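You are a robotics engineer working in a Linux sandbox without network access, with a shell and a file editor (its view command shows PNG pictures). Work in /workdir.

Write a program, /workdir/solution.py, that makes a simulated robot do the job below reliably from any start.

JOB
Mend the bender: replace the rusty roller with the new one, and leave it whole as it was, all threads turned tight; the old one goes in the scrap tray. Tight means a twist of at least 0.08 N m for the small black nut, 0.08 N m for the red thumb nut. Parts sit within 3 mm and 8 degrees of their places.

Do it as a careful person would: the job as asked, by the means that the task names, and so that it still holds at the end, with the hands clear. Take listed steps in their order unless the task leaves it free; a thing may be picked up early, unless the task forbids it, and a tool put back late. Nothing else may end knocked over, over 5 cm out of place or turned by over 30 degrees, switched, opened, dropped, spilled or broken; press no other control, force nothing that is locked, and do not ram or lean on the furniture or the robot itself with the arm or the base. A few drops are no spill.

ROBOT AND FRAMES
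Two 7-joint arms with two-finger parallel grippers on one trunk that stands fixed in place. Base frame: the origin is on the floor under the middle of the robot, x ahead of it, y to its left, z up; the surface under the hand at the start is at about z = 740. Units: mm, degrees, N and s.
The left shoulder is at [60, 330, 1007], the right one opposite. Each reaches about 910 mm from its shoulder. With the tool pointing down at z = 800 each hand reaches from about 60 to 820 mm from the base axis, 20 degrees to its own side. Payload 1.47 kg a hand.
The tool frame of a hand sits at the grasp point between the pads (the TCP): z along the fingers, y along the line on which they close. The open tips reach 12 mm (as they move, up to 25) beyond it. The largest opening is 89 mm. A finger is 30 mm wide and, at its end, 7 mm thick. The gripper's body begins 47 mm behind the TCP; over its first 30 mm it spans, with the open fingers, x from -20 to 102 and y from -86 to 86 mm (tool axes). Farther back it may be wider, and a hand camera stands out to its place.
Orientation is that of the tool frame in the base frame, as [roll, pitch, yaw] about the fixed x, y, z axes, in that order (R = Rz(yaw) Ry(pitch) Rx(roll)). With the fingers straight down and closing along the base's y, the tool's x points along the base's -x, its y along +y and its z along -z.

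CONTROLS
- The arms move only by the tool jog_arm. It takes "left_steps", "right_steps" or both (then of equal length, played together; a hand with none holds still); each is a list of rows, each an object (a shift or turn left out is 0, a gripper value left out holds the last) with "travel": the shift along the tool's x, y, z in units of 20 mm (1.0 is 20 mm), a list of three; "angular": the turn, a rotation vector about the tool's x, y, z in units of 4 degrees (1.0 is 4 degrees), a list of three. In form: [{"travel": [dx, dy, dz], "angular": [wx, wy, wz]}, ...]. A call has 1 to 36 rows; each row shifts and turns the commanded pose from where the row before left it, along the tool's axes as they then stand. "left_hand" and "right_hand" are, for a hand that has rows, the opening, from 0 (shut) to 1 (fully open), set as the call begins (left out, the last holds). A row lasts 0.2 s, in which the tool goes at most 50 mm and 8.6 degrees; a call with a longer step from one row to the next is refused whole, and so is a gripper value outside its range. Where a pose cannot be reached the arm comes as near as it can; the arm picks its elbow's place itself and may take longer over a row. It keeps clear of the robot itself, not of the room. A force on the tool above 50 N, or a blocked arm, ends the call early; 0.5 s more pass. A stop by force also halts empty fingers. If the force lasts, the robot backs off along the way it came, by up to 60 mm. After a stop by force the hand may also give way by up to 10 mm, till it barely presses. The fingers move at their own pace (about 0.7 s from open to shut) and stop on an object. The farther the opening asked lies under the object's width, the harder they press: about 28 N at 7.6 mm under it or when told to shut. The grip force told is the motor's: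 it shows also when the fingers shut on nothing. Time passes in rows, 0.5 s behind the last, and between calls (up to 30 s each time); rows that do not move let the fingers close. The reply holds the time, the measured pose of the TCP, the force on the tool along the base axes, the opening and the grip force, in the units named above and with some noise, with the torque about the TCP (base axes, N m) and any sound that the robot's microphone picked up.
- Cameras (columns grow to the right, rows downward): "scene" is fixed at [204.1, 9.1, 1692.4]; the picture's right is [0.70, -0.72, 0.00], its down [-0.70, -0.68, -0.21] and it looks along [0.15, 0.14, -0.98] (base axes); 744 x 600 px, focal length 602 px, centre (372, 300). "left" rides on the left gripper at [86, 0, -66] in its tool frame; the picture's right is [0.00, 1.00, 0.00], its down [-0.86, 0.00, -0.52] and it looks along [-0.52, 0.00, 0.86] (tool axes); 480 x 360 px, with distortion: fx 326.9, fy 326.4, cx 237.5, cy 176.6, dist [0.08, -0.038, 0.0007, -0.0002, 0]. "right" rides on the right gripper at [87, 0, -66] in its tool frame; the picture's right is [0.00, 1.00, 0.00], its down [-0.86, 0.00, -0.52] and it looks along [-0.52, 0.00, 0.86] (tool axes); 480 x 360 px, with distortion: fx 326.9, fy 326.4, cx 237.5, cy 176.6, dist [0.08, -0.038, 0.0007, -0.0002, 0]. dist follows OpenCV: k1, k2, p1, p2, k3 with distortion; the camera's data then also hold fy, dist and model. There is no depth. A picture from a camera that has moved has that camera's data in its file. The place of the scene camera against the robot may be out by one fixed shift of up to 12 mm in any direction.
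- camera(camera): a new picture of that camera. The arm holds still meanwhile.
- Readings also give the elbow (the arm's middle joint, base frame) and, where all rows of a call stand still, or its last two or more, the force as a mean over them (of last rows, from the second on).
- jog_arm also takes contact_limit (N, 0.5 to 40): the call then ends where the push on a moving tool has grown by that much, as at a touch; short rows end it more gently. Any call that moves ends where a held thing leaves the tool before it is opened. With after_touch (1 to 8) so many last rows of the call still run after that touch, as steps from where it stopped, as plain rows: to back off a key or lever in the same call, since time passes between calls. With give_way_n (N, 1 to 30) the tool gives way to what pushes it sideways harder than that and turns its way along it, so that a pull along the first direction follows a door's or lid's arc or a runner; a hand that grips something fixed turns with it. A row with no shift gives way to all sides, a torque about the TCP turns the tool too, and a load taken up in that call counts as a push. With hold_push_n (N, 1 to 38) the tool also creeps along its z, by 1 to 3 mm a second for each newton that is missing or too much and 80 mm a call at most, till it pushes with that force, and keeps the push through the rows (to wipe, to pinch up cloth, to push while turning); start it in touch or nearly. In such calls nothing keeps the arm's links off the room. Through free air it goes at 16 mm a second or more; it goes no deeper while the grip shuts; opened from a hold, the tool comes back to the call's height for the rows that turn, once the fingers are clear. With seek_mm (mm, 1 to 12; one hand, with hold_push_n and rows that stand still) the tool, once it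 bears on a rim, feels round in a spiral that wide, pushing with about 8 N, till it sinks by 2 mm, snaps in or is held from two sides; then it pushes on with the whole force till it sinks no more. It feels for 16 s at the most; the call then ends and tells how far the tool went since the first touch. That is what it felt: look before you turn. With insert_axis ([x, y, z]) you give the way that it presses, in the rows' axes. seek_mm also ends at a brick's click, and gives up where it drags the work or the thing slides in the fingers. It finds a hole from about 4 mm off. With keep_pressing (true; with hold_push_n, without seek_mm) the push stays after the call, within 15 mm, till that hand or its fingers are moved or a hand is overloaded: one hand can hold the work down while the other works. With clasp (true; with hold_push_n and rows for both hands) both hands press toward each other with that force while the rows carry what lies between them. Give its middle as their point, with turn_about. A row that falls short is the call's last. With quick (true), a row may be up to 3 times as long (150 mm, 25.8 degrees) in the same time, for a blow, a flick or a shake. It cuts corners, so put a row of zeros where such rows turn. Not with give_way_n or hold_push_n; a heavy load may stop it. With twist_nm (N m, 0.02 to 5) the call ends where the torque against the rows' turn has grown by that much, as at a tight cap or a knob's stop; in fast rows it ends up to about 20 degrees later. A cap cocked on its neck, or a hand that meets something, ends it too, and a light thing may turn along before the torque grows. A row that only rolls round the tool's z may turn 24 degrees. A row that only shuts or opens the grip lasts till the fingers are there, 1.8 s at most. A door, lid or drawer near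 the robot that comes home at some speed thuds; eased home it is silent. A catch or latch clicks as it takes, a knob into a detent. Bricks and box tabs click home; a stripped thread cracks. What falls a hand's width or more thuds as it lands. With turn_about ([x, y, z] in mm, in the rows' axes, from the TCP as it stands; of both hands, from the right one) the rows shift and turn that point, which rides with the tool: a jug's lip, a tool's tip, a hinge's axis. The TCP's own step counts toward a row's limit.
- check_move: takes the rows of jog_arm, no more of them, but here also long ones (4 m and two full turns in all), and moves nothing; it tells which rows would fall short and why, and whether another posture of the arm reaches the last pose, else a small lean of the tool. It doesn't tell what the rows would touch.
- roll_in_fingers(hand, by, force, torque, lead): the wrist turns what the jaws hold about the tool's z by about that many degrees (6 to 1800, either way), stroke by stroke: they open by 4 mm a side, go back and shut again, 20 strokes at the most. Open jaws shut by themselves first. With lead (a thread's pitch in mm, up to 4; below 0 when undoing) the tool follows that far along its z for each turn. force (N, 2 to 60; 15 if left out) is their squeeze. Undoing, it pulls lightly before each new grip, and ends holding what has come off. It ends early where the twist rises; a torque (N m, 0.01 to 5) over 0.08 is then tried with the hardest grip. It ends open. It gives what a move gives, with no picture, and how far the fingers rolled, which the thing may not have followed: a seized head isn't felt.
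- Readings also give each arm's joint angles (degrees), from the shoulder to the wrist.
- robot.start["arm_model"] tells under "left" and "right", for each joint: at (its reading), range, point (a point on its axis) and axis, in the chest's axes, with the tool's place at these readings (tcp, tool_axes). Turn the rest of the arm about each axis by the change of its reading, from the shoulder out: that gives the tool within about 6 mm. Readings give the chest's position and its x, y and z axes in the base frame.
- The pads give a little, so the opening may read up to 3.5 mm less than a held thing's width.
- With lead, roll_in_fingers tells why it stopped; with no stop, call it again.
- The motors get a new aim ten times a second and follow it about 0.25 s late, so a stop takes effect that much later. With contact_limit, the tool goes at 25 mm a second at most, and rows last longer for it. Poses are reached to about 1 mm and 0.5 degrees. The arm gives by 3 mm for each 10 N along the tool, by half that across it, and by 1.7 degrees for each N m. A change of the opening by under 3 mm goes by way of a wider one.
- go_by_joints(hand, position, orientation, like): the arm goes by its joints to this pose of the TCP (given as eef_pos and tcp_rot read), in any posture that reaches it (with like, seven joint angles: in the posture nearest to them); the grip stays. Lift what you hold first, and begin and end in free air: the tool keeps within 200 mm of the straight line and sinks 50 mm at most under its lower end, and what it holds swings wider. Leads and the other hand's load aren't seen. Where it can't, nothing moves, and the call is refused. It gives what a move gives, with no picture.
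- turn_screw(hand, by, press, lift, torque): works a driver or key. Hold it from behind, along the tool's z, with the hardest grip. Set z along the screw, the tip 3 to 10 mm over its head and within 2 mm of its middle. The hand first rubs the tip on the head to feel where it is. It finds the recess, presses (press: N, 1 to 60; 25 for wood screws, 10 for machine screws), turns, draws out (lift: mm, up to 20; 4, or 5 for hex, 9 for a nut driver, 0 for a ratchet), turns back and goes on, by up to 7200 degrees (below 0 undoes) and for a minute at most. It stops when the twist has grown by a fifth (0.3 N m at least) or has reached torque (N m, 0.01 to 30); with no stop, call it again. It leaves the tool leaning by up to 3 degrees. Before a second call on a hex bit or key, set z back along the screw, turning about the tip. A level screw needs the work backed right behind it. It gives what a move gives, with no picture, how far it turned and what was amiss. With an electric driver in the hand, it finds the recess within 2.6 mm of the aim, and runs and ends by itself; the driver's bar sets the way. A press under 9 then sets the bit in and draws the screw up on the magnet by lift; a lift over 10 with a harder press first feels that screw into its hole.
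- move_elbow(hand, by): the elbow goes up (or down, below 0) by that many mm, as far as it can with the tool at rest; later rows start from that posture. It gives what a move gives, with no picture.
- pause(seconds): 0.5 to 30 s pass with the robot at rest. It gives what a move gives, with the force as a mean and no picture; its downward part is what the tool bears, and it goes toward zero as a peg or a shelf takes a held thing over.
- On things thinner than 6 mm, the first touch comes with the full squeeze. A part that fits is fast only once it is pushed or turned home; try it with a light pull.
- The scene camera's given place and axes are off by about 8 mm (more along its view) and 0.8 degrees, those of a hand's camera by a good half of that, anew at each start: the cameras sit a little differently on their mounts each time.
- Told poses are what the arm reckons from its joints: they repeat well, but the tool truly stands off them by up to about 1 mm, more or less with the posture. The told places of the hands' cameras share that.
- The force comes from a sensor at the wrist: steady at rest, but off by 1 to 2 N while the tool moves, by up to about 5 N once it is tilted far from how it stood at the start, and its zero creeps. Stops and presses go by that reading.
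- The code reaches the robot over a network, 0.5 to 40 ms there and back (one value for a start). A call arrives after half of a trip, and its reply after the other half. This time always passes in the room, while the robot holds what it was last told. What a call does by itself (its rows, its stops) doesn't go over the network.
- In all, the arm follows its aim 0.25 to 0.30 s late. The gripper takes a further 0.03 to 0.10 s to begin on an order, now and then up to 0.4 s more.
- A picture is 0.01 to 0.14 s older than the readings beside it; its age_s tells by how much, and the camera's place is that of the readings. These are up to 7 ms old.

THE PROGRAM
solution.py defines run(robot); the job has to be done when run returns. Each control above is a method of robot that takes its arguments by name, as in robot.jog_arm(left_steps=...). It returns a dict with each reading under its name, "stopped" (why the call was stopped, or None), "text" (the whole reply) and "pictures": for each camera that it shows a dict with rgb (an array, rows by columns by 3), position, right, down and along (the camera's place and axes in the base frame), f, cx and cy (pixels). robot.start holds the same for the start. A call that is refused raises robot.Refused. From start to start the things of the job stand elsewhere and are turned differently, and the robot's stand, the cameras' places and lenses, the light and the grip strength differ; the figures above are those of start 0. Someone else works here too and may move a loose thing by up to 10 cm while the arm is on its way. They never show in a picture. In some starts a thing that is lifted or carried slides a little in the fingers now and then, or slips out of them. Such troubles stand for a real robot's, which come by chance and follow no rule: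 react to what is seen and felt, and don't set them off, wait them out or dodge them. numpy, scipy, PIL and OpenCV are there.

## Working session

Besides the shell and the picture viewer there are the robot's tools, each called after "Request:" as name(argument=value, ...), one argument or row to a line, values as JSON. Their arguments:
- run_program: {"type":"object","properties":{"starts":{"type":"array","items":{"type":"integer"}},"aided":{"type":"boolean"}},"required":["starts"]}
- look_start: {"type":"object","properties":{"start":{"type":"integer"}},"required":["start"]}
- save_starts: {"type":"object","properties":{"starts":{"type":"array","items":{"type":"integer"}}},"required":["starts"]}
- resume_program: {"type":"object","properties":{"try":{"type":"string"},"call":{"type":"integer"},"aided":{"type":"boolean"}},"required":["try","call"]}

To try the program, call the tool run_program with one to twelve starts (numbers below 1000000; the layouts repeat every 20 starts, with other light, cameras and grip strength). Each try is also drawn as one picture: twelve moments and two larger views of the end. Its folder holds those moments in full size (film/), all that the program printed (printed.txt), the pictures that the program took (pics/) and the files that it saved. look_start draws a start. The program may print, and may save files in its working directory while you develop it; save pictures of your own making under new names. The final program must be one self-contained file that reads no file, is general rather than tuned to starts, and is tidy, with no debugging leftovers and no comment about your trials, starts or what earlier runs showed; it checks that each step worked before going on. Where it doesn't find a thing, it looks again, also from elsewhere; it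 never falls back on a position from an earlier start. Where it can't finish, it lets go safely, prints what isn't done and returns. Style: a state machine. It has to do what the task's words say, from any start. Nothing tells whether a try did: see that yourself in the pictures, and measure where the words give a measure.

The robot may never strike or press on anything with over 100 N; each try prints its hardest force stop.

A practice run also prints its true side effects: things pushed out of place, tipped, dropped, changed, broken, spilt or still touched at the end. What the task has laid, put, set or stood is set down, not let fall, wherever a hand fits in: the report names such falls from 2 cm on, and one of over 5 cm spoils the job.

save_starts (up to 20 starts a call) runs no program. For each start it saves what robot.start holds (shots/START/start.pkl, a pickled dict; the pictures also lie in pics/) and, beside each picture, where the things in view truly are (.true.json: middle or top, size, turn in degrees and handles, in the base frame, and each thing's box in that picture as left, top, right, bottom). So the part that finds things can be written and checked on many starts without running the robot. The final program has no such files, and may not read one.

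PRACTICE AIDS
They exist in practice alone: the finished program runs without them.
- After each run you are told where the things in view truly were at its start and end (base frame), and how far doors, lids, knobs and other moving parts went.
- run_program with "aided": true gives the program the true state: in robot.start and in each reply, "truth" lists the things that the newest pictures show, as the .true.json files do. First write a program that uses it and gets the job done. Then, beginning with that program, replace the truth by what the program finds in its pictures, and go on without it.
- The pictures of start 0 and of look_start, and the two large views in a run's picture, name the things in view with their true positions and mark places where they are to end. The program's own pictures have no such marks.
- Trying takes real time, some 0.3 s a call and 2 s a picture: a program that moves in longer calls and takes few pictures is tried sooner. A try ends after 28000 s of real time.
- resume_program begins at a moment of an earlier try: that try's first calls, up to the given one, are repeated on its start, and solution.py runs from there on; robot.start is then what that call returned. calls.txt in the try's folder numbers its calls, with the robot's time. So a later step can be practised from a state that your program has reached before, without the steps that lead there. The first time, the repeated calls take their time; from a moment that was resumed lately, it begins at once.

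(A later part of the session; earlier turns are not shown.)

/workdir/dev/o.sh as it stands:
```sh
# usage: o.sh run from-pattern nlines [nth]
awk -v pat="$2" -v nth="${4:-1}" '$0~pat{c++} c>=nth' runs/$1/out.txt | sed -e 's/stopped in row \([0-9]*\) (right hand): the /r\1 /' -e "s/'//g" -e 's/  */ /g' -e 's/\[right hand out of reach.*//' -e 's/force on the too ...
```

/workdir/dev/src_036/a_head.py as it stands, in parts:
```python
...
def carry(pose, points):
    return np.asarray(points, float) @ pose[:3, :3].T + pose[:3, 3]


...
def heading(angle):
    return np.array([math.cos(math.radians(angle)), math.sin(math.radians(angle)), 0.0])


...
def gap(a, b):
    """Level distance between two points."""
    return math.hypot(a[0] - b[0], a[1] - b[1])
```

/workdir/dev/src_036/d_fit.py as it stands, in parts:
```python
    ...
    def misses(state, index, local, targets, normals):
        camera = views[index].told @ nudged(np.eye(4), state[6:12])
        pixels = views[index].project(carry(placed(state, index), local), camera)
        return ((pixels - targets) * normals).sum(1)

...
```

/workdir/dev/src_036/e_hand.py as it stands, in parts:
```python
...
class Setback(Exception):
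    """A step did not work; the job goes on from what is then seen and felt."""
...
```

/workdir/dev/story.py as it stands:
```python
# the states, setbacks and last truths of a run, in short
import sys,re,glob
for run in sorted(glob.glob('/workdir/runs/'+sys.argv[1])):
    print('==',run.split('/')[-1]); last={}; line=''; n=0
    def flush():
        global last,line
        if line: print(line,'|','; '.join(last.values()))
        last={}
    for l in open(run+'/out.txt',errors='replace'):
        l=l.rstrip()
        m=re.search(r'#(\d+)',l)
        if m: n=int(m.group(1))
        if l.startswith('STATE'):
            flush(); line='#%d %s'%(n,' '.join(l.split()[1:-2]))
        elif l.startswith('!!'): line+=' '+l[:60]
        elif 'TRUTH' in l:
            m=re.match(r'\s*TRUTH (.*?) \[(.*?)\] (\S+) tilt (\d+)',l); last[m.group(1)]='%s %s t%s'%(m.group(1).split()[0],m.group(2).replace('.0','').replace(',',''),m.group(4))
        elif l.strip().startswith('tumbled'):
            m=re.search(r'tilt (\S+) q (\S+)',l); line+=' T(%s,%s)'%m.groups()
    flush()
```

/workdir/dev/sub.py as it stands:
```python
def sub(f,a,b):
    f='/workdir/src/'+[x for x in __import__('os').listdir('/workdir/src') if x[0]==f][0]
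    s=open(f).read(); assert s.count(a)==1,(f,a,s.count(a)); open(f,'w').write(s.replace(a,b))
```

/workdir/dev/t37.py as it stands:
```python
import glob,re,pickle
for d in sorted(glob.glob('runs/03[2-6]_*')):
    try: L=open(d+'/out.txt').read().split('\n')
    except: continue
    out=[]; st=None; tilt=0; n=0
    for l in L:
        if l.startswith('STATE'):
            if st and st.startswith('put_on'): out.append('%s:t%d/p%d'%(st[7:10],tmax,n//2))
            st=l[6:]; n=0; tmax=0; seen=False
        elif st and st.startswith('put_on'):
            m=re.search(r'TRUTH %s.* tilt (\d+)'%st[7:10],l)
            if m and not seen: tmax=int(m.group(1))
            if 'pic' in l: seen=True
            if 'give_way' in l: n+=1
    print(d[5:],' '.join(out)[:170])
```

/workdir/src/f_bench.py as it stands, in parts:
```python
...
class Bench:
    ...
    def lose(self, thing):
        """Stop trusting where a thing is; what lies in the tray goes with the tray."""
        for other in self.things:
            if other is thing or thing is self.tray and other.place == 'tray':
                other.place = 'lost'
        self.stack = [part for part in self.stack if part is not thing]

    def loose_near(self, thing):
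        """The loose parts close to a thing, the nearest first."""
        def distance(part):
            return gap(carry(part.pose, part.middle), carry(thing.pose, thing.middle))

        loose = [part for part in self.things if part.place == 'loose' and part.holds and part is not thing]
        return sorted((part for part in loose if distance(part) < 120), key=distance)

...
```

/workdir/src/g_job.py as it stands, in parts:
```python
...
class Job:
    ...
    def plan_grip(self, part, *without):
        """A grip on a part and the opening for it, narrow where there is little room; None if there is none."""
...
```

Request:
run_program(
  starts=[172,173,174,176,177,178,179,180,181,182,183,184],
  aided=true,
)

```text
start 172: the program ran to its end; ended at 667 s after 258 calls; force stops 0; side effects: none; picture: runs/040_start172/film.png
truly, at the start (base frame, mm): new roller middle [293.0, -115.0, 758.0], turned -124.0 degrees; brass guide roller middle [376.0, 53.0, 767.0], turned -90.0 degrees; brass guide roller middle [376.0, -13.0, 767.0], turned -90.0 degrees; crank middle [353.0, -14.0, 805.0], turned -90.0 degrees; white spacer middle [353.0, 20.0, 802.0], turned -90.0 degrees; small black nut middle [376.0, 53.0, 779.0], turned -90.0 degrees; small black nut middle [376.0, -13.0, 779.0], turned -90.0 degrees; red thumb nut middle [353.0, 20.0, 813.0], turned -90.0 degrees; rusty roller middle [353.0, 20.0, 778.0], turned -90.0 degrees; scrap top [386.0, 224.0, 744.0], turned -114.0 degrees; scrap tray middle [386.0, 224.0, 754.0], turned -114.0 degrees; knob carton middle [433.0, -300.0, 752.0], turned -96.0 degrees; pickup carton middle [518.0, -290.0, 753.0], turned -86.0 degrees; pick carton middle [353.0, -290.0, 749.0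], turned -82.0 degrees; bender leaflet middle [658.0, 130.0, 873.0], turned -92.0 degrees; wax tin middle [273.0, -300.0, 749.0], turned -90.0 degrees
truly, at the end (base frame, mm): new roller middle [353.0, 20.0, 778.0], turned -90.0 degrees; brass guide roller middle [376.0, 53.0, 767.0], turned -90.0 degrees; brass guide roller middle [376.0, -13.0, 767.0], turned -90.0 degrees; crank middle [353.0, -15.0, 805.0], turned -90.0 degrees; white spacer middle [353.0, 20.0, 802.0], turned 110.0 degrees; small black nut middle [376.0, 53.0, 779.0], turned -90.0 degrees; small black nut middle [376.0, -13.0, 779.0], turned -90.0 degrees; red thumb nut middle [353.0, 20.0, 813.0], turned -22.0 degrees; rusty roller middle [386.0, 224.0, 762.0], turned -120.0 degrees; scrap top [386.0, 224.0, 744.0], turned -114.0 degrees; scrap tray middle [386.0, 224.0, 754.0], turned -114.0 degrees; bender leaflet middle [658.0, 130.0, 873.0], turned -92.0 degrees
truly, parts that move: blue card box inner wall turns from 90 (shut) to 0 (open) degrees: 0 at the start, 0 to 0 on the way, 0 at the end; blue card box wall top turns from 90 (shut) to 0 (open) degrees: 0 at the start, 0 to 0 on the way, 0 at the end
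The bender is mended and the rusty roller is in the scrap tray.

start 173: the program ran to its end; ended at 650 s after 261 calls; force stops 0; side effects: none; picture: runs/040_start173/film.png
truly, at the start (base frame, mm): new roller middle [298.0, 164.0, 758.0], turned 148.0 degrees; brass guide roller middle [426.0, 103.0, 767.0], turned -90.0 degrees; brass guide roller middle [426.0, 37.0, 767.0], turned -90.0 degrees; crank middle [403.0, 36.0, 805.0], turned -90.0 degrees; white spacer middle [403.0, 70.0, 802.0], turned -90.0 degrees; small black nut middle [426.0, 103.0, 779.0], turned -90.0 degrees; small black nut middle [426.0, 37.0, 779.0], turned -90.0 degrees; red thumb nut middle [403.0, 70.0, 813.0], turned -90.0 degrees; rusty roller middle [403.0, 70.0, 778.0], turned -90.0 degrees; scrap top [436.0, 294.0, 744.0], turned -118.0 degrees; scrap tray middle [436.0, 294.0, 754.0], turned -118.0 degrees; bender leaflet middle [727.0, 140.0, 873.0], turned -81.0 degrees; pickup carton middle [568.0, -240.0, 753.0], turned -86.0 degrees; knob carton middle [483.0, -250.0, 752.0], turned -96.0 degrees
truly, at the end (base frame, mm): new roller middle [403.0, 70.0, 778.0], turned 180.0 degrees; brass guide roller middle [426.0, 103.0, 767.0], turned -90.0 degrees; brass guide roller middle [426.0, 37.0, 767.0], turned -90.0 degrees; crank middle [403.0, 35.0, 805.0], turned -90.0 degrees; white spacer middle [403.0, 70.0, 802.0], turned 97.0 degrees; small black nut middle [426.0, 103.0, 779.0], turned -90.0 degrees; small black nut middle [426.0, 37.0, 779.0], turned -90.0 degrees; red thumb nut middle [403.0, 70.0, 813.0], turned -91.0 degrees; rusty roller middle [437.0, 293.0, 762.0], turned -121.0 degrees; scrap top [436.0, 294.0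, 744.0], turned -118.0 degrees; scrap tray middle [436.0, 294.0, 754.0], turned -118.0 degrees; bender leaflet middle [727.0, 140.0, 873.0], turned -81.0 degrees
The bender is mended and the rusty roller is in the scrap tray.

start 174: the program ran to its end; ended at 693 s after 299 calls; force stops 0; side effects: none; picture: runs/040_start174/film.png
truly, at the start (base frame, mm): new roller middle [462.0, 109.0, 758.0], turned 123.0 degrees; brass guide roller middle [376.0, 53.0, 767.0], turned -90.0 degrees; brass guide roller middle [376.0, -13.0, 767.0], turned -90.0 degrees; crank middle [353.0, -14.0, 805.0], turned -90.0 degrees; white spacer middle [353.0, 20.0, 802.0], turned -90.0 degrees; small black nut middle [376.0, 53.0, 779.0], turned -90.0 degrees; small black nut middle [376.0, -13.0, 779.0], turned -90.0 degrees; red thumb nut middle [353.0, 20.0, 813.0], turned -90.0 degrees; rusty roller middle [353.0, 20.0, 778.0], turned -90.0 degrees; scrap top [372.0, 269.0, 744.0], turned -61.0 degrees; scrap tray middle [372.0, 269.0, 754.0], turned -61.0 degrees; bender leaflet middle [651.0, 166.0, 873.0], turned -100.0 degrees; pickup carton middle [518.0, -290.0, 753.0], turned -86.0 degrees; knob carton middle [433.0, -300.0, 752.0], turned -96.0 degrees
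truly, at the end (base frame, mm): new roller middle [353.0, 20.0, 778.0], turned 90.0 degrees; brass guide roller middle [376.0, 53.0, 767.0], turned -90.0 degrees; brass guide roller middle [376.0, -13.0, 767.0], turned -90.0 degrees; crank middle [353.0, -15.0, 805.0], turned -91.0 degrees; white spacer middle [353.0, 20.0, 802.0], turned 78.0 degrees; small black nut middle [376.0, 53.0, 779.0], turned -90.0 degrees; small black nut middle [376.0, -13.0, 779.0], turned -90.0 degrees; red thumb nut middle [353.0, 20.0, 813.0], turned -1.0 degrees; rusty roller middle [372.0, 268.0, 762.0], turned -118.0 degrees; scrap top [372.0, 269.0, 744.0], turned -61.0 degrees; scrap tray middle [372.0, 269.0, 754.0], turned -61.0 degrees; bender leaflet middle [651.0, 166.0, 873.0], turned -100.0 degrees
The bender is mended and the rusty roller is in the scrap tray.

start 176: the program ran to its end; ended at 753 s after 338 calls; force stops 0; side effects: none; picture: runs/040_start176/film.png
truly, at the start (base frame, mm): new roller middle [288.0, -41.0, 758.0], turned 117.0 degrees; brass guide roller middle [376.0, 103.0, 767.0], turned -90.0 degrees; brass guide roller middle [376.0, 37.0, 767.0], turned -90.0 degrees; crank middle [353.0, 36.0, 805.0], turned -90.0 degrees; white spacer middle [353.0, 70.0, 802.0], turned -90.0 degrees; small black nut middle [376.0, 103.0, 779.0], turned -90.0 degrees; small black nut middle [376.0, 37.0, 779.0], turned -90.0 degrees; red thumb nut middle [353.0, 70.0, 813.0], turned -90.0 degrees; rusty roller middle [353.0, 70.0, 778.0], turned -90.0 degrees; scrap top [364.0, 298.0, 744.0], turned -99.0 degrees; scrap tray middle [364.0, 298.0, 754.0], turned -99.0 degrees; pick carton middle [353.0, -240.0, 749.0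], turned -82.0 degrees; knob carton middle [433.0, -250.0, 752.0], turned -96.0 degrees; wax tin middle [273.0, -250.0, 749.0], turned -90.0 degrees; pickup carton middle [518.0, -240.0, 753.0], turned -86.0 degrees; bender leaflet middle [676.0, 216.0, 873.0], turned -100.0 degrees
truly, at the end (base frame, mm): new roller middle [353.0, 70.0, 778.0], turned 90.0 degrees; brass guide roller middle [376.0, 103.0, 767.0], turned -90.0 degrees; brass guide roller middle [376.0, 37.0, 767.0], turned -90.0 degrees; crank middle [353.0, 36.0, 805.0], turned -90.0 degrees; white spacer middle [353.0, 70.0, 802.0], turned 95.0 degrees; small black nut middle [376.0, 103.0, 779.0], turned -90.0 degrees; small black nut middle [376.0, 37.0, 779.0], turned -90.0 degrees; red thumb nut middle [353.0, 70.0, 813.0], turned -1.0 degrees; rusty roller middle [364.0, 298.0, 762.0], turned -116.0 degrees; scrap top [364.0, 298.0, 744.0], turned -99.0 degrees; scrap tray middle [364.0, 298.0, 754.0], turned -99.0 degrees; bender leaflet middle [676.0, 216.0, 873.0], turned -100.0 degrees
truly, parts that move: blue card box inner wall turns from 90 (shut) to 0 (open) degrees: 0 at the start, 0 to 0 on the way, 0 at the end; blue card box wall top turns from 90 (shut) to 0 (open) degrees: 0 at the start, 0 to 0 on the way, 0 at the end
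put_on: stopped in row 2 (right hand): the held thing left the tool
put_on: stopped in row 3 (right hand): the held thing left the tool
The bender is mended and the rusty roller is in the scrap tray.

start 177: the program ran to its end; ended at 673 s after 265 calls; force stops 0; side effects: none; picture: runs/040_start177/film.png
truly, at the start (base frame, mm): new roller middle [585.0, -165.0, 758.0], turned 118.0 degrees; brass guide roller middle [576.0, 53.0, 767.0], turned -90.0 degrees; brass guide roller middle [576.0, -13.0, 767.0], turned -90.0 degrees; crank middle [553.0, -14.0, 805.0], turned -90.0 degrees; white spacer middle [553.0, 20.0, 802.0], turned -90.0 degrees; small black nut middle [576.0, 53.0, 779.0], turned -90.0 degrees; small black nut middle [576.0, -13.0, 779.0], turned -90.0 degrees; red thumb nut middle [553.0, 20.0, 813.0], turned -90.0 degrees; rusty roller middle [553.0, 20.0, 778.0], turned -90.0 degrees; scrap top [494.0, 241.0, 744.0], turned -120.0 degrees; scrap tray middle [494.0, 241.0, 754.0], turned -120.0 degrees; wax tin middle [473.0, -300.0, 749.0], turned -90.0 degrees; pick carton middle [553.0, -290.0, 749.0], turned -82.0 degrees; knob carton middle [633.0, -300.0, 752.0], turned -96.0 degrees; bender leaflet middle [783.0, 132.0, 873.0], turned -90.0 degrees
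truly, at the end (base frame, mm): new roller middle [553.0, 21.0, 778.0], turned 90.0 degrees; brass guide roller middle [576.0, 53.0, 767.0], turned -90.0 degrees; brass guide roller middle [576.0, -13.0, 767.0], turned -90.0 degrees; crank middle [553.0, -14.0, 805.0], turned -90.0 degrees; white spacer middle [553.0, 20.0, 802.0], turned -161.0 degrees; small black nut middle [576.0, 53.0, 779.0], turned -90.0 degrees; small black nut middle [576.0, -13.0, 779.0], turned -90.0 degrees; red thumb nut middle [553.0, 20.0, 813.0], turned -121.0 degrees; rusty roller middle [493.0, 241.0, 762.0], turned -127.0 degrees; scrap top [494.0, 241.0, 744.0], turned -120.0 degrees; bender leaflet middle [783.0, 132.0, 873.0], turned -90.0 degrees; scrap tray middle [494.0, 241.0, 754.0], turned -120.0 degrees
The bender is mended and the rusty roller is in the scrap tray.

start 178: the program ran to its end; ended at 723 s after 296 calls; force stops 0; side effects: none; picture: runs/040_start178/film.png
truly, at the start (base frame, mm): new roller middle [501.0, -9.0, 758.0], turned -2.0 degrees; brass guide roller middle [376.0, 53.0, 767.0], turned -90.0 degrees; brass guide roller middle [376.0, -13.0, 767.0], turned -90.0 degrees; crank middle [353.0, -14.0, 805.0], turned -90.0 degrees; white spacer middle [353.0, 20.0, 802.0], turned -90.0 degrees; small black nut middle [376.0, 53.0, 779.0], turned -90.0 degrees; small black nut middle [376.0, -13.0, 779.0], turned -90.0 degrees; red thumb nut middle [353.0, 20.0, 813.0], turned -90.0 degrees; rusty roller middle [353.0, 20.0, 778.0], turned -90.0 degrees; scrap top [397.0, 221.0, 744.0], turned -87.0 degrees; scrap tray middle [397.0, 221.0, 754.0], turned -87.0 degrees; bender leaflet middle [640.0, 91.0,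 873.0], turned -89.0 degrees; pick carton middle [353.0, -290.0, 749.0], turned -82.0 degrees; knob carton middle [433.0, -300.0, 752.0], turned -96.0 degrees; wax tin middle [273.0, -300.0, 749.0], turned -90.0 degrees; pickup carton middle [518.0, -290.0, 753.0], turned -86.0 degrees
truly, at the end (base frame, mm): new roller middle [353.0, 20.0, 778.0], turned 0.0 degrees; brass guide roller middle [376.0, 53.0, 767.0], turned -90.0 degrees; brass guide roller middle [376.0, -13.0, 767.0], turned -90.0 degrees; crank middle [352.0, -15.0, 805.0], turned -91.0 degrees; white spacer middle [353.0, 20.0, 802.0], turned -51.0 degrees; small black nut middle [376.0, 53.0, 779.0], turned -90.0 degrees; small black nut middle [376.0, -13.0, 779.0], turned -90.0 degrees; red thumb nut middle [353.0, 20.0, 813.0], turned -61.0 degrees; rusty roller middle [397.0, 222.0, 762.0], turned -121.0 degrees; scrap top [397.0, 221.0, 744.0], turned -87.0 degrees; scrap tray middle [397.0, 221.0, 754.0], turned -87.0 degrees; bender leaflet middle [640.0, 91.0, 873.0], turned -89.0 degrees
The bender is mended and the rusty roller is in the scrap tray.

start 179: the program ran to its end; ended at 1143 s after 575 calls; force stops 0; side effects: none; picture: runs/040_start179/film.png
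truly, at the start (base frame, mm): new roller middle [434.0, -142.0, 758.0], turned -20.0 degrees; brass guide roller middle [376.0, 53.0, 767.0], turned -90.0 degrees; brass guide roller middle [376.0, -13.0, 767.0], turned -90.0 degrees; crank middle [353.0, -14.0, 805.0], turned -90.0 degrees; white spacer middle [353.0, 20.0, 802.0], turned -90.0 degrees; small black nut middle [376.0, 53.0, 779.0], turned -90.0 degrees; small black nut middle [376.0, -13.0, 779.0], turned -90.0 degrees; red thumb nut middle [353.0, 20.0, 813.0], turned -90.0 degrees; rusty roller middle [353.0, 20.0, 778.0], turned -90.0 degrees; scrap top [307.0, 205.0, 744.0], turned -108.0 degrees; knob carton middle [433.0, -300.0, 752.0], turned -96.0 degrees; pickup carton middle [518.0, -290.0, 753.0], turned -86.0 degrees; pick carton middle [353.0, -290.0, 749.0], turned -82.0 degrees; scrap tray middle [307.0, 205.0, 754.0], turned -108.0 degrees; bender leaflet middle [638.0, 96.0, 873.0], turned -100.0 degrees; wax tin middle [273.0, -300.0, 749.0], turned -90.0 degrees
truly, at the end (base frame, mm): new roller middle [353.0, 20.0, 778.0], turned 0.0 degrees; brass guide roller middle [376.0, 53.0, 767.0], turned -90.0 degrees; brass guide roller middle [376.0, -13.0, 767.0], turned -90.0 degrees; crank middle [353.0, -15.0, 805.0], turned -90.0 degrees; white spacer middle [353.0, 20.0, 802.0], turned 128.0 degrees; small black nut middle [376.0, 53.0, 779.0], turned -90.0 degrees; small black nut middle [376.0, -13.0, 779.0], turned -90.0 degrees; red thumb nut middle [353.0, 20.0, 813.0], turned -1.0 degrees; rusty roller middle [312.0, 226.0, 762.0], turned 66.0 degrees; scrap top [301.0, 226.0, 744.0], turned -99.0 degrees; scrap tray middle [301.0, 226.0, 754.0], turned -99.0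 degrees; bender leaflet middle [638.0, 96.0, 873.0], turned -100.0 degrees
truly, parts that move: blue card box inner wall turns from 90 (shut) to 0 (open) degrees: 0 at the start, 0 to 0 on the way, 0 at the end
scrap: stopped in row 10 (right hand): the held thing left the tool
take: the fingers did not get round the rusty roller
drag_out: the fingers had no room round the rusty roller
put_aside: stopped in row 4 (right hand): the held thing left the tool
scrap: stopped in row 8 (right hand): the held thing left the tool
put_on: stopped in row 3 (right hand): the held thing left the tool
The bender is mended and the rusty roller is in the scrap tray.

start 180: the program ran to its end; ended at 688 s after 276 calls; force stops 0; side effects: none; picture: runs/040_start180/film.png
truly, at the start (base frame, mm): new roller middle [392.0, -86.0, 758.0], turned -131.0 degrees; brass guide roller middle [426.0, 103.0, 767.0], turned -90.0 degrees; brass guide roller middle [426.0, 37.0, 767.0], turned -90.0 degrees; crank middle [403.0, 35.0, 805.0], turned -90.0 degrees; white spacer middle [403.0, 70.0, 802.0], turned -90.0 degrees; small black nut middle [426.0, 103.0, 779.0], turned -90.0 degrees; small black nut middle [426.0, 37.0, 779.0], turned -90.0 degrees; red thumb nut middle [403.0, 70.0, 813.0], turned -90.0 degrees; rusty roller middle [403.0, 70.0, 778.0], turned -90.0 degrees; scrap top [349.0, 266.0, 744.0], turned -125.0 degrees; pick carton middle [403.0, -240.0, 749.0], turned -82.0 degrees; knob carton middle [483.0, -250.0, 752.0], turned -96.0 degrees; scrap tray middle [349.0, 266.0, 754.0], turned -125.0 degrees; pickup carton middle [568.0, -240.0, 753.0], turned -86.0 degrees; wax tin middle [323.0, -250.0, 749.0], turned -90.0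 degrees; bender leaflet middle [700.0, 191.0, 873.0], turned -84.0 degrees
truly, at the end (base frame, mm): new roller middle [403.0, 70.0, 778.0], turned 0.0 degrees; brass guide roller middle [426.0, 103.0, 767.0], turned -90.0 degrees; brass guide roller middle [426.0, 37.0, 767.0], turned -90.0 degrees; crank middle [403.0, 35.0, 805.0], turned -90.0 degrees; white spacer middle [403.0, 70.0, 802.0], turned 82.0 degrees; small black nut middle [426.0, 103.0, 779.0], turned -90.0 degrees; small black nut middle [426.0, 37.0, 779.0], turned -90.0 degrees; red thumb nut middle [403.0, 70.0, 813.0], turned -90.0 degrees; rusty roller middle [349.0, 266.0, 762.0], turned -116.0 degrees; scrap top [349.0, 266.0, 744.0], turned -125.0 degrees; scrap tray middle [349.0, 266.0, 754.0], turned -125.0 degrees; bender leaflet middle [700.0, 191.0, 873.0], turned -84.0 degrees
truly, parts that move: blue card box inner wall turns from 90 (shut) to 0 (open) degrees: 0 at the start, 0 to 0 on the way, 0 at the end; blue card box wall top turns from 90 (shut) to 0 (open) degrees: 0 at the start, 0 to 0 on the way, 0 at the end
put_on: the new roller has slid in the fingers
The bender is mended and the rusty roller is in the scrap tray.

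start 181: the program ran to its end; ended at 664 s after 251 calls; force stops 0; side effects: none; picture: runs/040_start181/film.png
truly, at the start (base frame, mm): new roller middle [438.0, 119.0, 758.0], turned 168.0 degrees; brass guide roller middle [376.0, 53.0, 767.0], turned -90.0 degrees; brass guide roller middle [376.0, -13.0, 767.0], turned -90.0 degrees; crank middle [353.0, -14.0, 805.0], turned -90.0 degrees; white spacer middle [353.0, 20.0, 802.0], turned -90.0 degrees; small black nut middle [376.0, 53.0, 779.0], turned -90.0 degrees; small black nut middle [376.0, -13.0, 779.0], turned -90.0 degrees; red thumb nut middle [353.0, 20.0, 813.0], turned -90.0 degrees; rusty roller middle [353.0, 20.0, 778.0], turned -90.0 degrees; scrap top [307.0, 247.0, 744.0], turned -60.0 degrees; bender leaflet middle [592.0, 131.0, 873.0], turned -91.0 degrees; scrap tray middle [307.0, 247.0, 754.0], turned -60.0 degrees; pick carton middle [353.0, -290.0, 749.0], turned -82.0 degrees; knob carton middle [433.0, -300.0, 752.0], turned -96.0 degrees; wax tin middle [273.0, -300.0, 749.0], turned -90.0 degrees; pickup carton middle [518.0, -290.0, 753.0], turned -86.0 degrees
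truly, at the end (base frame, mm): new roller middle [353.0, 20.0, 778.0], turned -180.0 degrees; brass guide roller middle [376.0, 53.0, 767.0], turned -90.0 degrees; brass guide roller middle [376.0, -13.0, 767.0], turned -90.0 degrees; crank middle [353.0, -14.0, 805.0], turned -90.0 degrees; white spacer middle [353.0, 20.0, 802.0], turned 139.0 degrees; small black nut middle [376.0, 53.0, 779.0], turned -90.0 degrees; small black nut middle [376.0, -13.0, 779.0], turned -90.0 degrees; red thumb nut middle [353.0, 20.0, 813.0], turned -60.0 degrees; rusty roller middle [307.0, 247.0, 762.0], turned -113.0 degrees; scrap top [307.0, 247.0, 744.0], turned -60.0 degrees; bender leaflet middle [592.0, 131.0, 873.0], turned -91.0 degrees; scrap tray middle [307.0, 247.0, 754.0], turned -60.0 degrees
The bender is mended and the rusty roller is in the scrap tray.

start 182: the program ran to its end; ended at 659 s after 251 calls; force stops 0; side effects: none; picture: runs/040_start182/film.png
truly, at the start (base frame, mm): new roller middle [536.0, -17.0, 758.0], turned 98.0 degrees; brass guide roller middle [426.0, 103.0, 767.0], turned -90.0 degrees; brass guide roller middle [426.0, 37.0, 767.0], turned -90.0 degrees; crank middle [403.0, 35.0, 805.0], turned -90.0 degrees; white spacer middle [403.0, 70.0, 802.0], turned -90.0 degrees; small black nut middle [426.0, 103.0, 779.0], turned -90.0 degrees; small black nut middle [426.0, 37.0, 779.0], turned -90.0 degrees; red thumb nut middle [403.0, 70.0, 813.0], turned -90.0 degrees; rusty roller middle [403.0, 70.0, 778.0], turned -90.0 degrees; scrap tray middle [329.0, 254.0, 754.0], turned -68.0 degrees; pick carton middle [403.0, -240.0, 749.0], turned -82.0 degrees; wax tin middle [323.0, -250.0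, 749.0], turned -90.0 degrees; knob carton middle [483.0, -250.0, 752.0], turned -96.0 degrees; bender leaflet middle [703.0, 129.0, 873.0], turned -94.0 degrees; pickup carton middle [568.0, -240.0, 753.0], turned -86.0 degrees
truly, at the end (base frame, mm): new roller middle [403.0, 70.0, 778.0], turned 91.0 degrees; brass guide roller middle [426.0, 103.0, 767.0], turned -90.0 degrees; brass guide roller middle [426.0, 37.0, 767.0], turned -90.0 degrees; crank middle [403.0, 36.0, 805.0], turned -90.0 degrees; white spacer middle [403.0, 70.0, 802.0], turned 114.0 degrees; small black nut middle [426.0, 103.0, 779.0], turned -90.0 degrees; small black nut middle [426.0, 37.0, 779.0], turned -90.0 degrees; red thumb nut middle [403.0, 70.0, 813.0], turned -91.0 degrees; rusty roller middle [329.0, 254.0, 762.0], turned -115.0 degrees; scrap top [329.0, 254.0, 744.0], turned -68.0 degrees; scrap tray middle [329.0, 254.0, 754.0], turned -68.0 degrees; bender leaflet middle [703.0, 129.0, 873.0], turned -94.0 degrees
truly, parts that move: blue card box inner wall turns from 90 (shut) to 0 (open) degrees: 0 at the start, 0 to 0 on the way, 0 at the end
The bender is mended and the rusty roller is in the scrap tray.

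start 183: the program ran to its end; ended at 648 s after 262 calls; force stops 0; side effects: none; picture: runs/040_start183/film.png
truly, at the start (base frame, mm): new roller middle [255.0, -102.0, 758.0], turned 53.0 degrees; brass guide roller middle [376.0, 153.0, 767.0], turned -90.0 degrees; brass guide roller middle [376.0, 87.0, 767.0], turned -90.0 degrees; crank middle [353.0, 85.0, 805.0], turned -90.0 degrees; small black nut middle [376.0, 153.0, 779.0], turned -90.0 degrees; small black nut middle [376.0, 87.0, 779.0], turned -90.0 degrees; red thumb nut middle [353.0, 120.0, 813.0], turned -90.0 degrees; rusty roller middle [353.0, 120.0, 778.0], turned -90.0 degrees; scrap top [353.0, 367.0, 744.0], turned -73.0 degrees; scrap tray middle [353.0, 367.0, 754.0], turned -73.0 degrees; bender leaflet middle [656.0, 227.0, 873.0], turned -92.0 degrees; pickup carton middle [518.0, -190.0, 753.0], turned -86.0 degrees; knob carton middle [433.0, -200.0, 752.0], turned -96.0 degrees; pick carton middle [353.0, -190.0, 749.0], turned -82.0 degrees; wax tin middle [273.0, -200.0, 749.0], turned -90.0 degrees
truly, at the end (base frame, mm): new roller middle [353.0, 120.0, 778.0], turned 90.0 degrees; brass guide roller middle [376.0, 153.0, 767.0], turned -90.0 degrees; brass guide roller middle [376.0, 87.0, 767.0], turned -90.0 degrees; crank middle [353.0, 85.0, 805.0], turned -90.0 degrees; small black nut middle [376.0, 153.0, 779.0], turned -90.0 degrees; small black nut middle [376.0, 87.0, 779.0], turned -90.0 degrees; red thumb nut middle [353.0, 120.0, 813.0], turned -1.0 degrees; rusty roller middle [353.0, 366.0, 762.0], turned -113.0 degrees; scrap top [353.0, 367.0, 744.0], turned -73.0 degrees; scrap tray middle [353.0, 367.0, 754.0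], turned -73.0 degrees; bender leaflet middle [656.0, 227.0, 873.0], turned -92.0 degrees
truly, parts that move: blue card box inner wall turns from 90 (shut) to 0 (open) degrees: 0 at the start, 0 to 0 on the way, 0 at the end; blue card box right front ear turns from 90 (shut) to 0 (open) degrees: -0 at the start, -0 to -0 on the way, -0 at the end; blue card box wall top turns from 90 (shut) to 0 (open) degrees: 0 at the start, 0 to 0 on the way, 0 at the end
The bender is mended and the rusty roller is in the scrap tray.

start 184: the program ran to its end; ended at 654 s after 272 calls; force stops 0; side effects: none; picture: runs/040_start184/film.png
truly, at the start (base frame, mm): new roller middle [409.0, -29.0, 758.0], turned 178.0 degrees; brass guide roller middle [426.0, 153.0, 767.0], turned -90.0 degrees; brass guide roller middle [426.0, 87.0, 767.0], turned -90.0 degrees; crank middle [403.0, 86.0, 805.0], turned -90.0 degrees; small black nut middle [426.0, 153.0, 779.0], turned -90.0 degrees; small black nut middle [426.0, 87.0, 779.0], turned -90.0 degrees; red thumb nut middle [403.0, 120.0, 813.0], turned -90.0 degrees; rusty roller middle [403.0, 120.0, 778.0], turned -90.0 degrees; scrap top [457.0, 304.0, 744.0], turned -108.0 degrees; scrap tray middle [457.0, 304.0, 754.0], turned -108.0 degrees; pickup carton middle [568.0, -190.0, 753.0], turned -86.0 degrees; knob carton middle [483.0, -200.0, 752.0], turned -96.0 degrees; pick carton middle [403.0, -190.0, 749.0], turned -82.0 degrees; wax tin middle [323.0, -200.0, 749.0], turned -90.0 degrees; blue card box inner wall middle [453.0, -321.0, 741.0], turned to 0.0 degrees (shut 90.0, open 0.0); bender leaflet middle [709.0, 162.0, 873.0], turned -76.0 degrees
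truly, at the end (base frame, mm): new roller middle [403.0, 120.0, 778.0], turned -180.0 degrees; brass guide roller middle [426.0, 153.0, 767.0], turned -90.0 degrees; brass guide roller middle [426.0, 87.0, 767.0], turned -90.0 degrees; crank middle [403.0, 85.0, 805.0], turned -90.0 degrees; small black nut middle [426.0, 153.0, 779.0], turned -90.0 degrees; small black nut middle [426.0, 87.0, 779.0], turned -90.0 degrees; red thumb nut middle [403.0, 120.0, 813.0], turned -60.0 degrees; rusty roller middle [458.0, 303.0, 762.0], turned -123.0 degrees; scrap top [457.0, 304.0, 744.0], turned -108.0 degrees; scrap tray middle [457.0, 304.0, 754.0], turned -108.0 degrees; bender leaflet middle [709.0, 162.0, 873.0], turned -76.0 degrees
truly, parts that move: blue card box inner wall turns from 90 (shut) to 0 (open) degrees: 0 at the start, 0 to 0 on the way, 0 at the end; blue card box wall top turns from 90 (shut) to 0 (open) degrees: 0 at the start, 0 to 0 on the way, 0 at the end
The bender is mended and the rusty roller is in the scrap tray.
```

```bash
cd /workdir && python3 dev/story.py 040_start179 | cut -c1-170 | sed -n 18,62p; python3 dev/t37.py >/dev/null; sed -i "s/runs\/03\[2-6\]_\*/runs\/0[34][0789]_*/" dev/t37.py; python3 dev/t37.py | grep -E 'p[3-9]|p1[0-9]' | tail -20
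```

```text
#119 lift rusty roller | rusty 352 20 850 t0
#120 scrap rusty roller !! scrap: stopped in row 10 (right hand): the held thing lef | rusty 311 145 755 t120; scrap 311 223 754 t0
#122 recover rusty roller | 
#126 search rusty roller T(116.1,0.51) | 
#137 take rusty roller !! take: the fingers did not get round the rusty roller | 
#143 recover rusty roller | 
#147 search rusty roller T(119.7,0.52) | 
#161 take rusty roller !! take: the fingers did not get round the rusty roller | 
#167 recover rusty roller | 
#171 search rusty roller T(118.7,0.62) | 
#182 take rusty roller !! take: the fingers did not get round the rusty roller | 
#188 recover rusty roller | 
#192 search rusty roller T(117.9,0.48) | 
#203 take rusty roller | 
#203 drag_out rusty roller !! drag_out: the fingers had no room round the rusty roller | rusty 302 136 757 t109
#207 recover rusty roller | rusty 292 138 755 t120
#211 search rusty roller T(120.2,0.56) | 
#222 take rusty roller | 
#229 lift rusty roller | rusty 292 138 767 t120
#230 put_aside rusty roller | rusty 484 152 755 t120
#239 search scrap tray | 
#253 search rusty roller T(120.4,0.57) | 
#264 take rusty roller | 
#271 lift rusty roller | rusty 484 152 766 t120
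#272 put_aside rusty roller | rusty 338 -172 755 t120; crank 258 -103 760 t0
#287 search rusty roller T(116.4,0.63) | 
#299 search crank | 
#311 take rusty roller | 
#318 lift rusty roller | 
#319 put_aside rusty roller !! put_aside: stopped in row 4 (right hand): the held thing  | rusty 313 -190 755 t120
#322 recover rusty roller | 
#327 search rusty roller T(118.2,0.61) | 
#338 take rusty roller | 
#345 lift rusty roller | rusty 312 -189 767 t120
#346 put_aside rusty roller | rusty 416 212 758 t0
#358 take rusty roller | 
#365 lift rusty roller | rusty 415 213 770 t0
#366 scrap rusty roller !! scrap: stopped in row 8 (right hand): the held thing left | rusty 385 214 758 t0; scrap 301 226 754 t0
#369 recover rusty roller | 
#374 search rusty roller | 
#385 take rusty roller | 
#392 lift rusty roller | rusty 386 215 770 t0
#393 scrap rusty roller | rusty 312 226 762 t0
#403 tighten_guides None | 
#418 take new roller | 
037_start134 new:t0/p1 cra:t0/p0 whi:t0/p4 red:t0/p1
037_start157 new:t0/p1 cra:t1/p4 whi:t0/p0 red:t0/p0
038_start152 new:t0/p1 cra:t0/p0 whi:t0/p4 red:t0/p0
038_start153 new:t0/p1 cra:t0/p0 whi:t0/p4 red:t0/p0
039_start169 new:t0/p0 new:t0/p0 new:t1/p1 cra:t1/p0 whi:t0/p5 red:t0/p0
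039_start170 new:t1/p1 cra:t1/p0 whi:t0/p4 red:t0/p0
040_start178 new:t0/p1 cra:t4/p12 whi:t0/p0 red:t0/p1
```

```bash
cd /workdir && sh dev/o.sh 040_start179 "STATE scrap" 9; echo ...; sh dev/o.sh 040_start179 "STATE take rusty" 14 2; echo ...; sh dev/o.sh 040_start179 "STATE put_aside rusty" 24 1;  echo ...; sh dev/o.sh 040_start179 "STATE put_aside rusty" 24 2; echo ...;  sh dev/o.sh 040_start179 "STATE scrap" 9 2
```

```text
STATE scrap rusty roller cpu 22
 #122 jog_ 10 t346 [ 306. 204.8 871.8 -114.6 0. 0.1] F [0.2, -0.7, -0.2] Mz 0.01 op 0.0 J7 7.8 r10 held thing left the tool; the commanded 
 TRUTH rusty roller [311.0, 145.0, 755.0] -49.0 tilt 120 [729.0, 780.0]
 TRUTH scrap tray [311.0, 223.0, 754.0] -100.0 tilt 0 [740.0, 768.0]
!! scrap: r10 held thing left the tool
STATE recover rusty roller cpu 22
 #123 jog_ 1 t347 [ 306. 204.8 871.8 -114.6 0. 0.1] F [0.1, -0.5, -0.1] Mz 0.0 op 28.0 J7 7.8 {right_hand: 0.32} 
 #124 jog_ 11 t350 [ 305.3 204.3 1074.8 -114.6 0. 0.1] F [0.3, -0.8, -0.1] Mz 0.01 op 28.0 J7 5.4 
 #125 go_b 0 t352 [ 368.7 -18.8 1111.4 -115. -1.8 0.4] F [0.1, -0.5, -0.1] Mz 0.0 op 28.0 J7 -20.7 
...
STATE take rusty roller cpu 28
 #139 jog_ 8 t372 [318.9 136.1 833. -49.2 -0.2 -0.9] F [0.2, -0.6, 0.1] Mz 0.0 op 44.4 J7 -59.6 {right_hand: 0.5} 
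 #140 pic 30
 settle rusty roller [320.87 133.5 762.76] yaw 41.5 tilt 116.1 q 0.46
 #141 jog_ 1 t373 [318.8 135.2 827.7 -49.2 -0.2 -0.9] F [0.0, -0.6, 0.0] Mz 0.01 op 44.4 J7 -59.4 
 #142 jog_ 13 t376 [318.7 136.2 791.5 -49.3 -0.3 -1. ] F [0.0, -1.0, 0.5] Mz 0.0 op 44.4 J7 -57.3 {contact_limit: 5} r13 TOUCH
 #143 jog_ 1 t377 [318.9 136.5 791.6 -49.3 -0.2 -1. ] F [-0.1, -0.7, 1.4] Mz 0.01 op 44.4 J7 -57.3 {right_hand: 0.5} 
!! take: the fingers did not get round the rusty roller
STATE recover rusty roller cpu 28
 #144 jog_ 18 t381 [319.1 135.5 859.7 -49.3 -0.2 -1. ] F [0.1, -0.7, -0.2] Mz -0.01 op 44.4 J7 -60.5 {contact_limit: 10} 
 #145 jog_ 11 t384 [ 318.2 136.4 1073.4 -49.3 -0.2 -1. ] F [0.3, -0.6, -0.1] Mz 0.0 op 44.4 J7 -64.9 
 #146 go_b 0 t386 [ 368.5 -18.8 1111.2 -115.2 -1.6 0.5] F [0.1, -0.6, 0.1] Mz 0.0 op 44.4 J7 -20.0 
STATE search rusty roller cpu 28
 #148 jog_ 1 t388 [ 368.6 -18.1 1111.4 -115. -1.7 0.5] F [0.2, -0.5, -0.2] Mz 0.0 op 88.8 J7 -20.1 {right_hand: 1.0} 
...
STATE put_aside rusty roller cpu 50
 #232 jog_ 2 t523 [291.5 125.9 825.4 -88.1 -0.1 -5.1] F [0.1, -0.8, -1.8] Mz 0.0 op 38.4 J7 -15.9 
 TRUTH rusty roller [291.0, 137.0, 802.0] 2.0 tilt 120 [776.0, 828.0]
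 #233 jog_ 10 t525 [ 447.9 116.9 825.3 -135.1 0.1 50. ] F [0.4, 0.0, -0.7] Mz 0.03 op 38.4 J7 0.7 
 TRUTH rusty roller [467.0, 135.0, 821.0] -45.0 tilt 65 [796.0, 846.0]
 #234 jog_ 4 t526 [ 448.4 116.4 799.5 -135.1 0.1 49.9] F [0.7, -0.1, -0.5] Mz 0.06 op 38.4 J7 1.3 
 TRUTH rusty roller [467.0, 135.0, 795.0] -45.0 tilt 65 [770.0, 821.0]
 #235 pic 48
 #236 jog_ 22 t531 [ 448.8 116.8 772.7 -135.1 0.1 49.7] F [0.8, -0.1, 2.4] Mz 0.06 op 38.4 J7 1.8 {contact_limit: 2.5} r19 TOUCH
 TRUTH rusty roller [468.0, 135.0, 769.0] -45.0 tilt 66 [743.0, 794.0]
 #237 jog_ 1 t532 [ 448.9 116.8 773. -134.9 -0.2 49.9] F [1.3, 0.2, 2.8] Mz 0.07 op 53.2 J7 1.6 {right_hand: 0.6} 
 TRUTH rusty roller [484.0, 152.0, 755.0] -45.0 tilt 120 [729.0, 780.0]
 #238 jog_ 5 t533 [ 448.8 115.9 813.2 -135. -0.3 50.2] F [0.4, 0.0, 1.1] Mz 0.04 op 53.2 J7 0.4 
STATE search scrap tray cpu 50
 #240 jog_ 2 t535 [ 448.5 116. 890.1 -135. -0.3 50.2] F [0.4, -0.2, 1.1] Mz 0.04 op 53.2 J7 -3.5 
 #241 jog_ 1 t537 [ 448.5 116.1 890.1 -135. -0.3 50.2] F [0.4, -0.2, 1.2] Mz 0.05 op 88.8 J7 -3.5 {right_hand: 1.0} 
 #242 jog_ 10 t539 [ 449. 116.7 1075.4 -134.9 -0.3 50.2] F [0.8, 0.0, 1.2] Mz 0.06 op 88.8 J7 -26.5 
 #243 go_b 0 t542 [ 369. -18.2 1111.5 -115.2 -1.5 0.6] F [0.2, -0.8, 0.0] Mz 0.01 op 88.8 J7 -19.8 
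 #245 jog_ 12 t546 [ 266. 203.3 937.7 -179.6 -0.4 31.2] F [-0.1, -1.4, 0.3] Mz 0.12 op 88.8 J7 104.4 
 #246 pic 49
 #248 jog_ 9 t548 [ 310.7 224.3 917.2 -134.2 -0.1 16.4] F [0.5, -0.8, 0.2] Mz 0.04 op 88.8 J7 41.1 
 #249 pic 50
 #251 jog_ 15 t552 [275.5 257.1 909.3 -44.4 0.3 0.1] F [0.3, -0.6, 0.1] Mz 0.01 op 88.8 J7 -46.4 
 #252 pic 51
...
STATE put_aside rusty roller cpu 58
 #274 jog_ 2 t583 [ 475.2 142.7 824.7 -135. -0.1 -5.1] F [0.2, -0.4, -2.0] Mz 0.0 op 38.4 J7 8.1 
 TRUTH rusty roller [484.0, 151.0, 803.0] -45.0 tilt 120 [777.0, 828.0]
 #275 jog_ 20 t588 [260.8 19.3 823.4 0. -0.1 49.7] F [1.3, 2.1, -1.4] Mz 0.25 op 38.4 J7 -127.7 
 TRUTH rusty roller [234.0, 19.0, 818.0] 90.0 tilt 70 [794.0, 843.0]
 #276 jog_ 4 t589 [262.4 20.8 799.9 -0.1 -0.4 48.7] F [4.5, 3.2, 1.8] Mz 0.34 op 38.4 J7 -127.9 
 TRUTH rusty roller [236.0, 21.0, 795.0] 90.0 tilt 71 [770.0, 819.0]
 #277 pic 57
 #278 jog_ 22 t590 [262.6 20.7 800. -0.1 -0.2 48.9] F [3.2, 2.5, 0.9] Mz 0.27 op 38.4 J7 -127.9 {contact_limit: 2.5} r1 TOUCH
 #280 jog_ 2 t592 [260.7 19.6 823.5 -0.2 -0. 49.9] F [1.3, 1.7, -1.5] Mz 0.22 op 38.4 J7 -127.4 
 TRUTH rusty roller [234.0, 20.0, 819.0] 90.0 tilt 70 [794.0, 843.0]
 #281 jog_ 13 t595 [ 374.5 -208. 821.9 -45.2 0.9 50.6] F [1.7, 2.3, -0.6] Mz 0.33 op 38.4 J7 -138.0 
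 TRUTH rusty roller [355.0, -189.0, 817.0] 45.0 tilt 69 [793.0, 842.0]
 #282 jog_ 4 t596 [ 374.1 -206.8 798.8 -45.2 0.9 50.5] F [1.8, 2.2, -0.4] Mz 0.33 op 38.4 J7 -137.8 
 TRUTH rusty roller [355.0, -188.0, 794.0] 45.0 tilt 69 [769.0, 819.0]
 #283 pic 58
 #284 jog_ 22 t601 [ 373.5 -207.4 769. -45.2 0.9 50.6] F [2.0, 2.1, 1.0] Mz 0.35 op 38.4 J7 -137.8 {contact_limit: 2.5} r21 TOUCH
 TRUTH rusty roller [355.0, -188.0, 765.0] 45.0 tilt 69 [740.0, 789.0]
 #285 jog_ 1 t602 [ 373.5 -207.4 769. -45.2 0.9 50.5] F [1.8, 2.2, 0.9] Mz 0.34 op 53.2 J7 -137.8 {right_hand: 0.6} 
 TRUTH rusty roller [338.0, -172.0, 755.0] 45.0 tilt 120 [729.0, 780.0]
 #286 jog_ 5 t604 [ 373.9 -207.1 809.3 -45.2 0.9 50.5] F [1.9, 2.1, 1.1] Mz 0.32 op 53.2 J7 -137.9 
 TRUTH crank [258.0, -103.0, 760.0] -124.0 tilt 0 [740.0, 781.0]
STATE search rusty roller cpu 59
 #288 jog_ 3 t606 [ 374.2 -208. 889.9 -45.2 0.9 50.4] F [1.8, 2.4, 0.9] Mz 0.35 op 53.2 J7 -145.0 
...
STATE scrap rusty roller cpu 77
 #368 jog_ 2 t732 [415. 212. 838.1 -89.9 0.2 0. ] F [0.3, -0.6, -1.7] Mz 0.01 op 14.0 J7 -39.7 
 TRUTH rusty roller [415.0, 213.0, 804.0] 180.0 tilt 0 [786.0, 822.0]
 #369 jog_ 8 t733 [ 313.7 223.1 854.2 -113.5 0.1 0.3] F [0.3, -0.7, 0.3] Mz 0.02 op 0.0 J7 -8.3 r8 held thing left the tool; the commanded 
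 TRUTH rusty roller [385.0, 214.0, 758.0] 165.0 tilt 0 [740.0, 776.0]
 TRUTH scrap tray [301.0, 226.0, 754.0] -99.0 tilt 0 [740.0, 768.0]
!! scrap: r8 held thing left the tool
STATE recover rusty roller cpu 77
 #370 jog_ 1 t735 [ 313.5 223.4 855.6 -113.5 0.1 0.3] F [0.4, -0.7, -0.3] Mz 0.02 op 28.0 J7 -8.3 {right_hand: 0.32} 
```

```bash
cd /workdir && cp -r src dev/src_040 && cat > dev/e40.py <<'EOF'
import sys; sys.path.insert(0,'/workdir/dev')
from sub import sub
sub('e','''    points += [(*(60 * heading(angle)[:2]), z) for angle in range(0, 360, 30) for z in (-110, -150, -190)]
''','''    points += [(*(radius * heading(angle)[:2]), z) for angle in range(0, 360, 20) for radius, z in WRIST_RINGS]
''')
sub('e','''CAMERA_DOWN = 31.0
''','''CAMERA_DOWN = 31.0
WRIST_RINGS = [(34, -62), (50, -78), (57, -95), (60, -115), (60, -135), (60, -160), (60, -190)]
''')
sub('f','''        """The loose parts close to a thing, the nearest first."""
        def distance(part):
            return gap(carry(part.pose, part.middle), carry(thing.pose, thing.middle))

        loose = [part for part in self.things if part.place == 'loose' and part.holds and part is not thing]
        return sorted((part for part in loose if distance(part) < 120), key=distance)
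''','''        """The loose things close to a thing, the nearest first."""
        def distance(other):
            return gap(carry(other.pose, other.middle), carry(thing.pose, thing.middle))

        loose = [other for other in self.things if other.place == 'loose' and other is not thing]
        return sorted((other for other in loose if distance(other) < 120), key=distance)

    def lose_all_round(self, thing):
        """Stop trusting where a thing is, and where its neighbours are."""
        for other in [thing] if thing.pose is None else [thing, *self.loose_near(thing)]:
            self.lose(other)
''')
sub('g','''            self.misses.append(grip)
            self.bench.lose(part)
            raise Setback(f'the fingers did not get round''','''            self.misses.append(grip)
            (self.bench.lose if short < 5.5 else self.bench.lose_all_round)(part)
            raise Setback(f'the fingers did not get round''')
sub('g','''        for part in bench.loose_near(thing):
            bench.lose(part)
        raise Setback(f'the {thing.name} is not to be seen')''','''        bench.lose_all_round(thing)
        raise Setback(f'the {thing.name} is not to be seen')''')
sub('g','''            if self.plan_grip(blocked, part) and self.plan_grip(part):''','''            if part.holds and self.plan_grip(blocked, part) and self.plan_grip(part):''')
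sub('g','''        for thing in [part, *bench.loose_near(part)[:1]]:
            bench.lose(thing)
''','''        bench.lose_all_round(part)
''')
EOF
python3 dev/e40.py; grep -n "def close_on" -A22 src/g_job.py; grep "TRUTH crank" runs/040_start179/out.txt | sed -n 1,14p | cut -c1-90
```

```text
224:    def close_on(self, part, grip):
225-        """Go down round a part, shut the fingers, and learn how it sits in them."""
226-        hand, opening = self.hand, self.hand.opening
227-        hand.move(grip, shift=4, contact_limit=5)
228-        short = np.linalg.norm((hand.pose - grip)[:3, 3])
229-        if short < 5.5:
230-            hand.grip(0)
231-        if not hand.holds(part):
232-            hand.grip(opening)
233-            self.misses.append(grip)
234-            (self.bench.lose if short < 5.5 else self.bench.lose_all_round)(part)
235-            raise Setback(f'the fingers did not get round the {part.name}')
236-        self.misses.clear()
237-        self.source = carry(part.pose, part.skin)
238-        self.held, self.grasp, self.good_grasp = part, np.linalg.inv(hand.pose) @ part.pose, False
239-        if short < 2.5 and not (part is self.bench.crank and part.toppled):
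240-            self.measure_grasp()
241-
242-    def measure_grasp(self):
243-        """The pads have centred the part and turned it square to them; the camera, if it sees it, tells the rest."""
244-        grasp = self.grasp
245-        across = np.array([0, math.copysign(1, grasp[1, 1]) if self.held is self.bench.crank else 1, 0])
246-        up = grasp[:3, 2] * [1, 0, 1] / math.hypot(grasp[0, 2], grasp[2, 2])
      TRUTH crank [353.0, -15.0, 850.0] -90.0 tilt 4 [826.0, 875.0]
      TRUTH crank [304.0, -126.0, 837.0] -90.0 tilt 4 [813.0, 861.0]
      TRUTH crank [304.0, -126.0, 789.0] -90.0 tilt 4 [765.0, 813.0]
      TRUTH crank [304.0, -126.0, 764.0] -90.0 tilt 4 [740.0, 788.0]
      TRUTH crank [304.0, -125.0, 760.0] -90.0 tilt 0 [740.0, 781.0]
      TRUTH crank [258.0, -103.0, 760.0] -124.0 tilt 0 [740.0, 781.0]
      TRUTH crank [258.0, -103.0, 772.0] -124.0 tilt 0 [752.0, 793.0]
      TRUTH crank [273.0, -38.0, 763.0] -101.0 tilt 0 [743.0, 784.0]
      TRUTH crank [276.0, -36.0, 760.0] -97.0 tilt 0 [740.0, 781.0]
      TRUTH crank [246.0, -43.0, 761.0] -98.0 tilt 1 [740.0, 781.0]
      TRUTH crank [245.0, -44.0, 772.0] -99.0 tilt 0 [752.0, 793.0]
      TRUTH crank [244.0, -44.0, 839.0] -99.0 tilt 0 [818.0, 859.0]
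      TRUTH crank [354.0, -14.0, 852.0] -90.0 tilt 0 [832.0, 873.0]
      TRUTH crank [353.0, -14.0, 842.0] -91.0 tilt 0 [822.0, 863.0]
```

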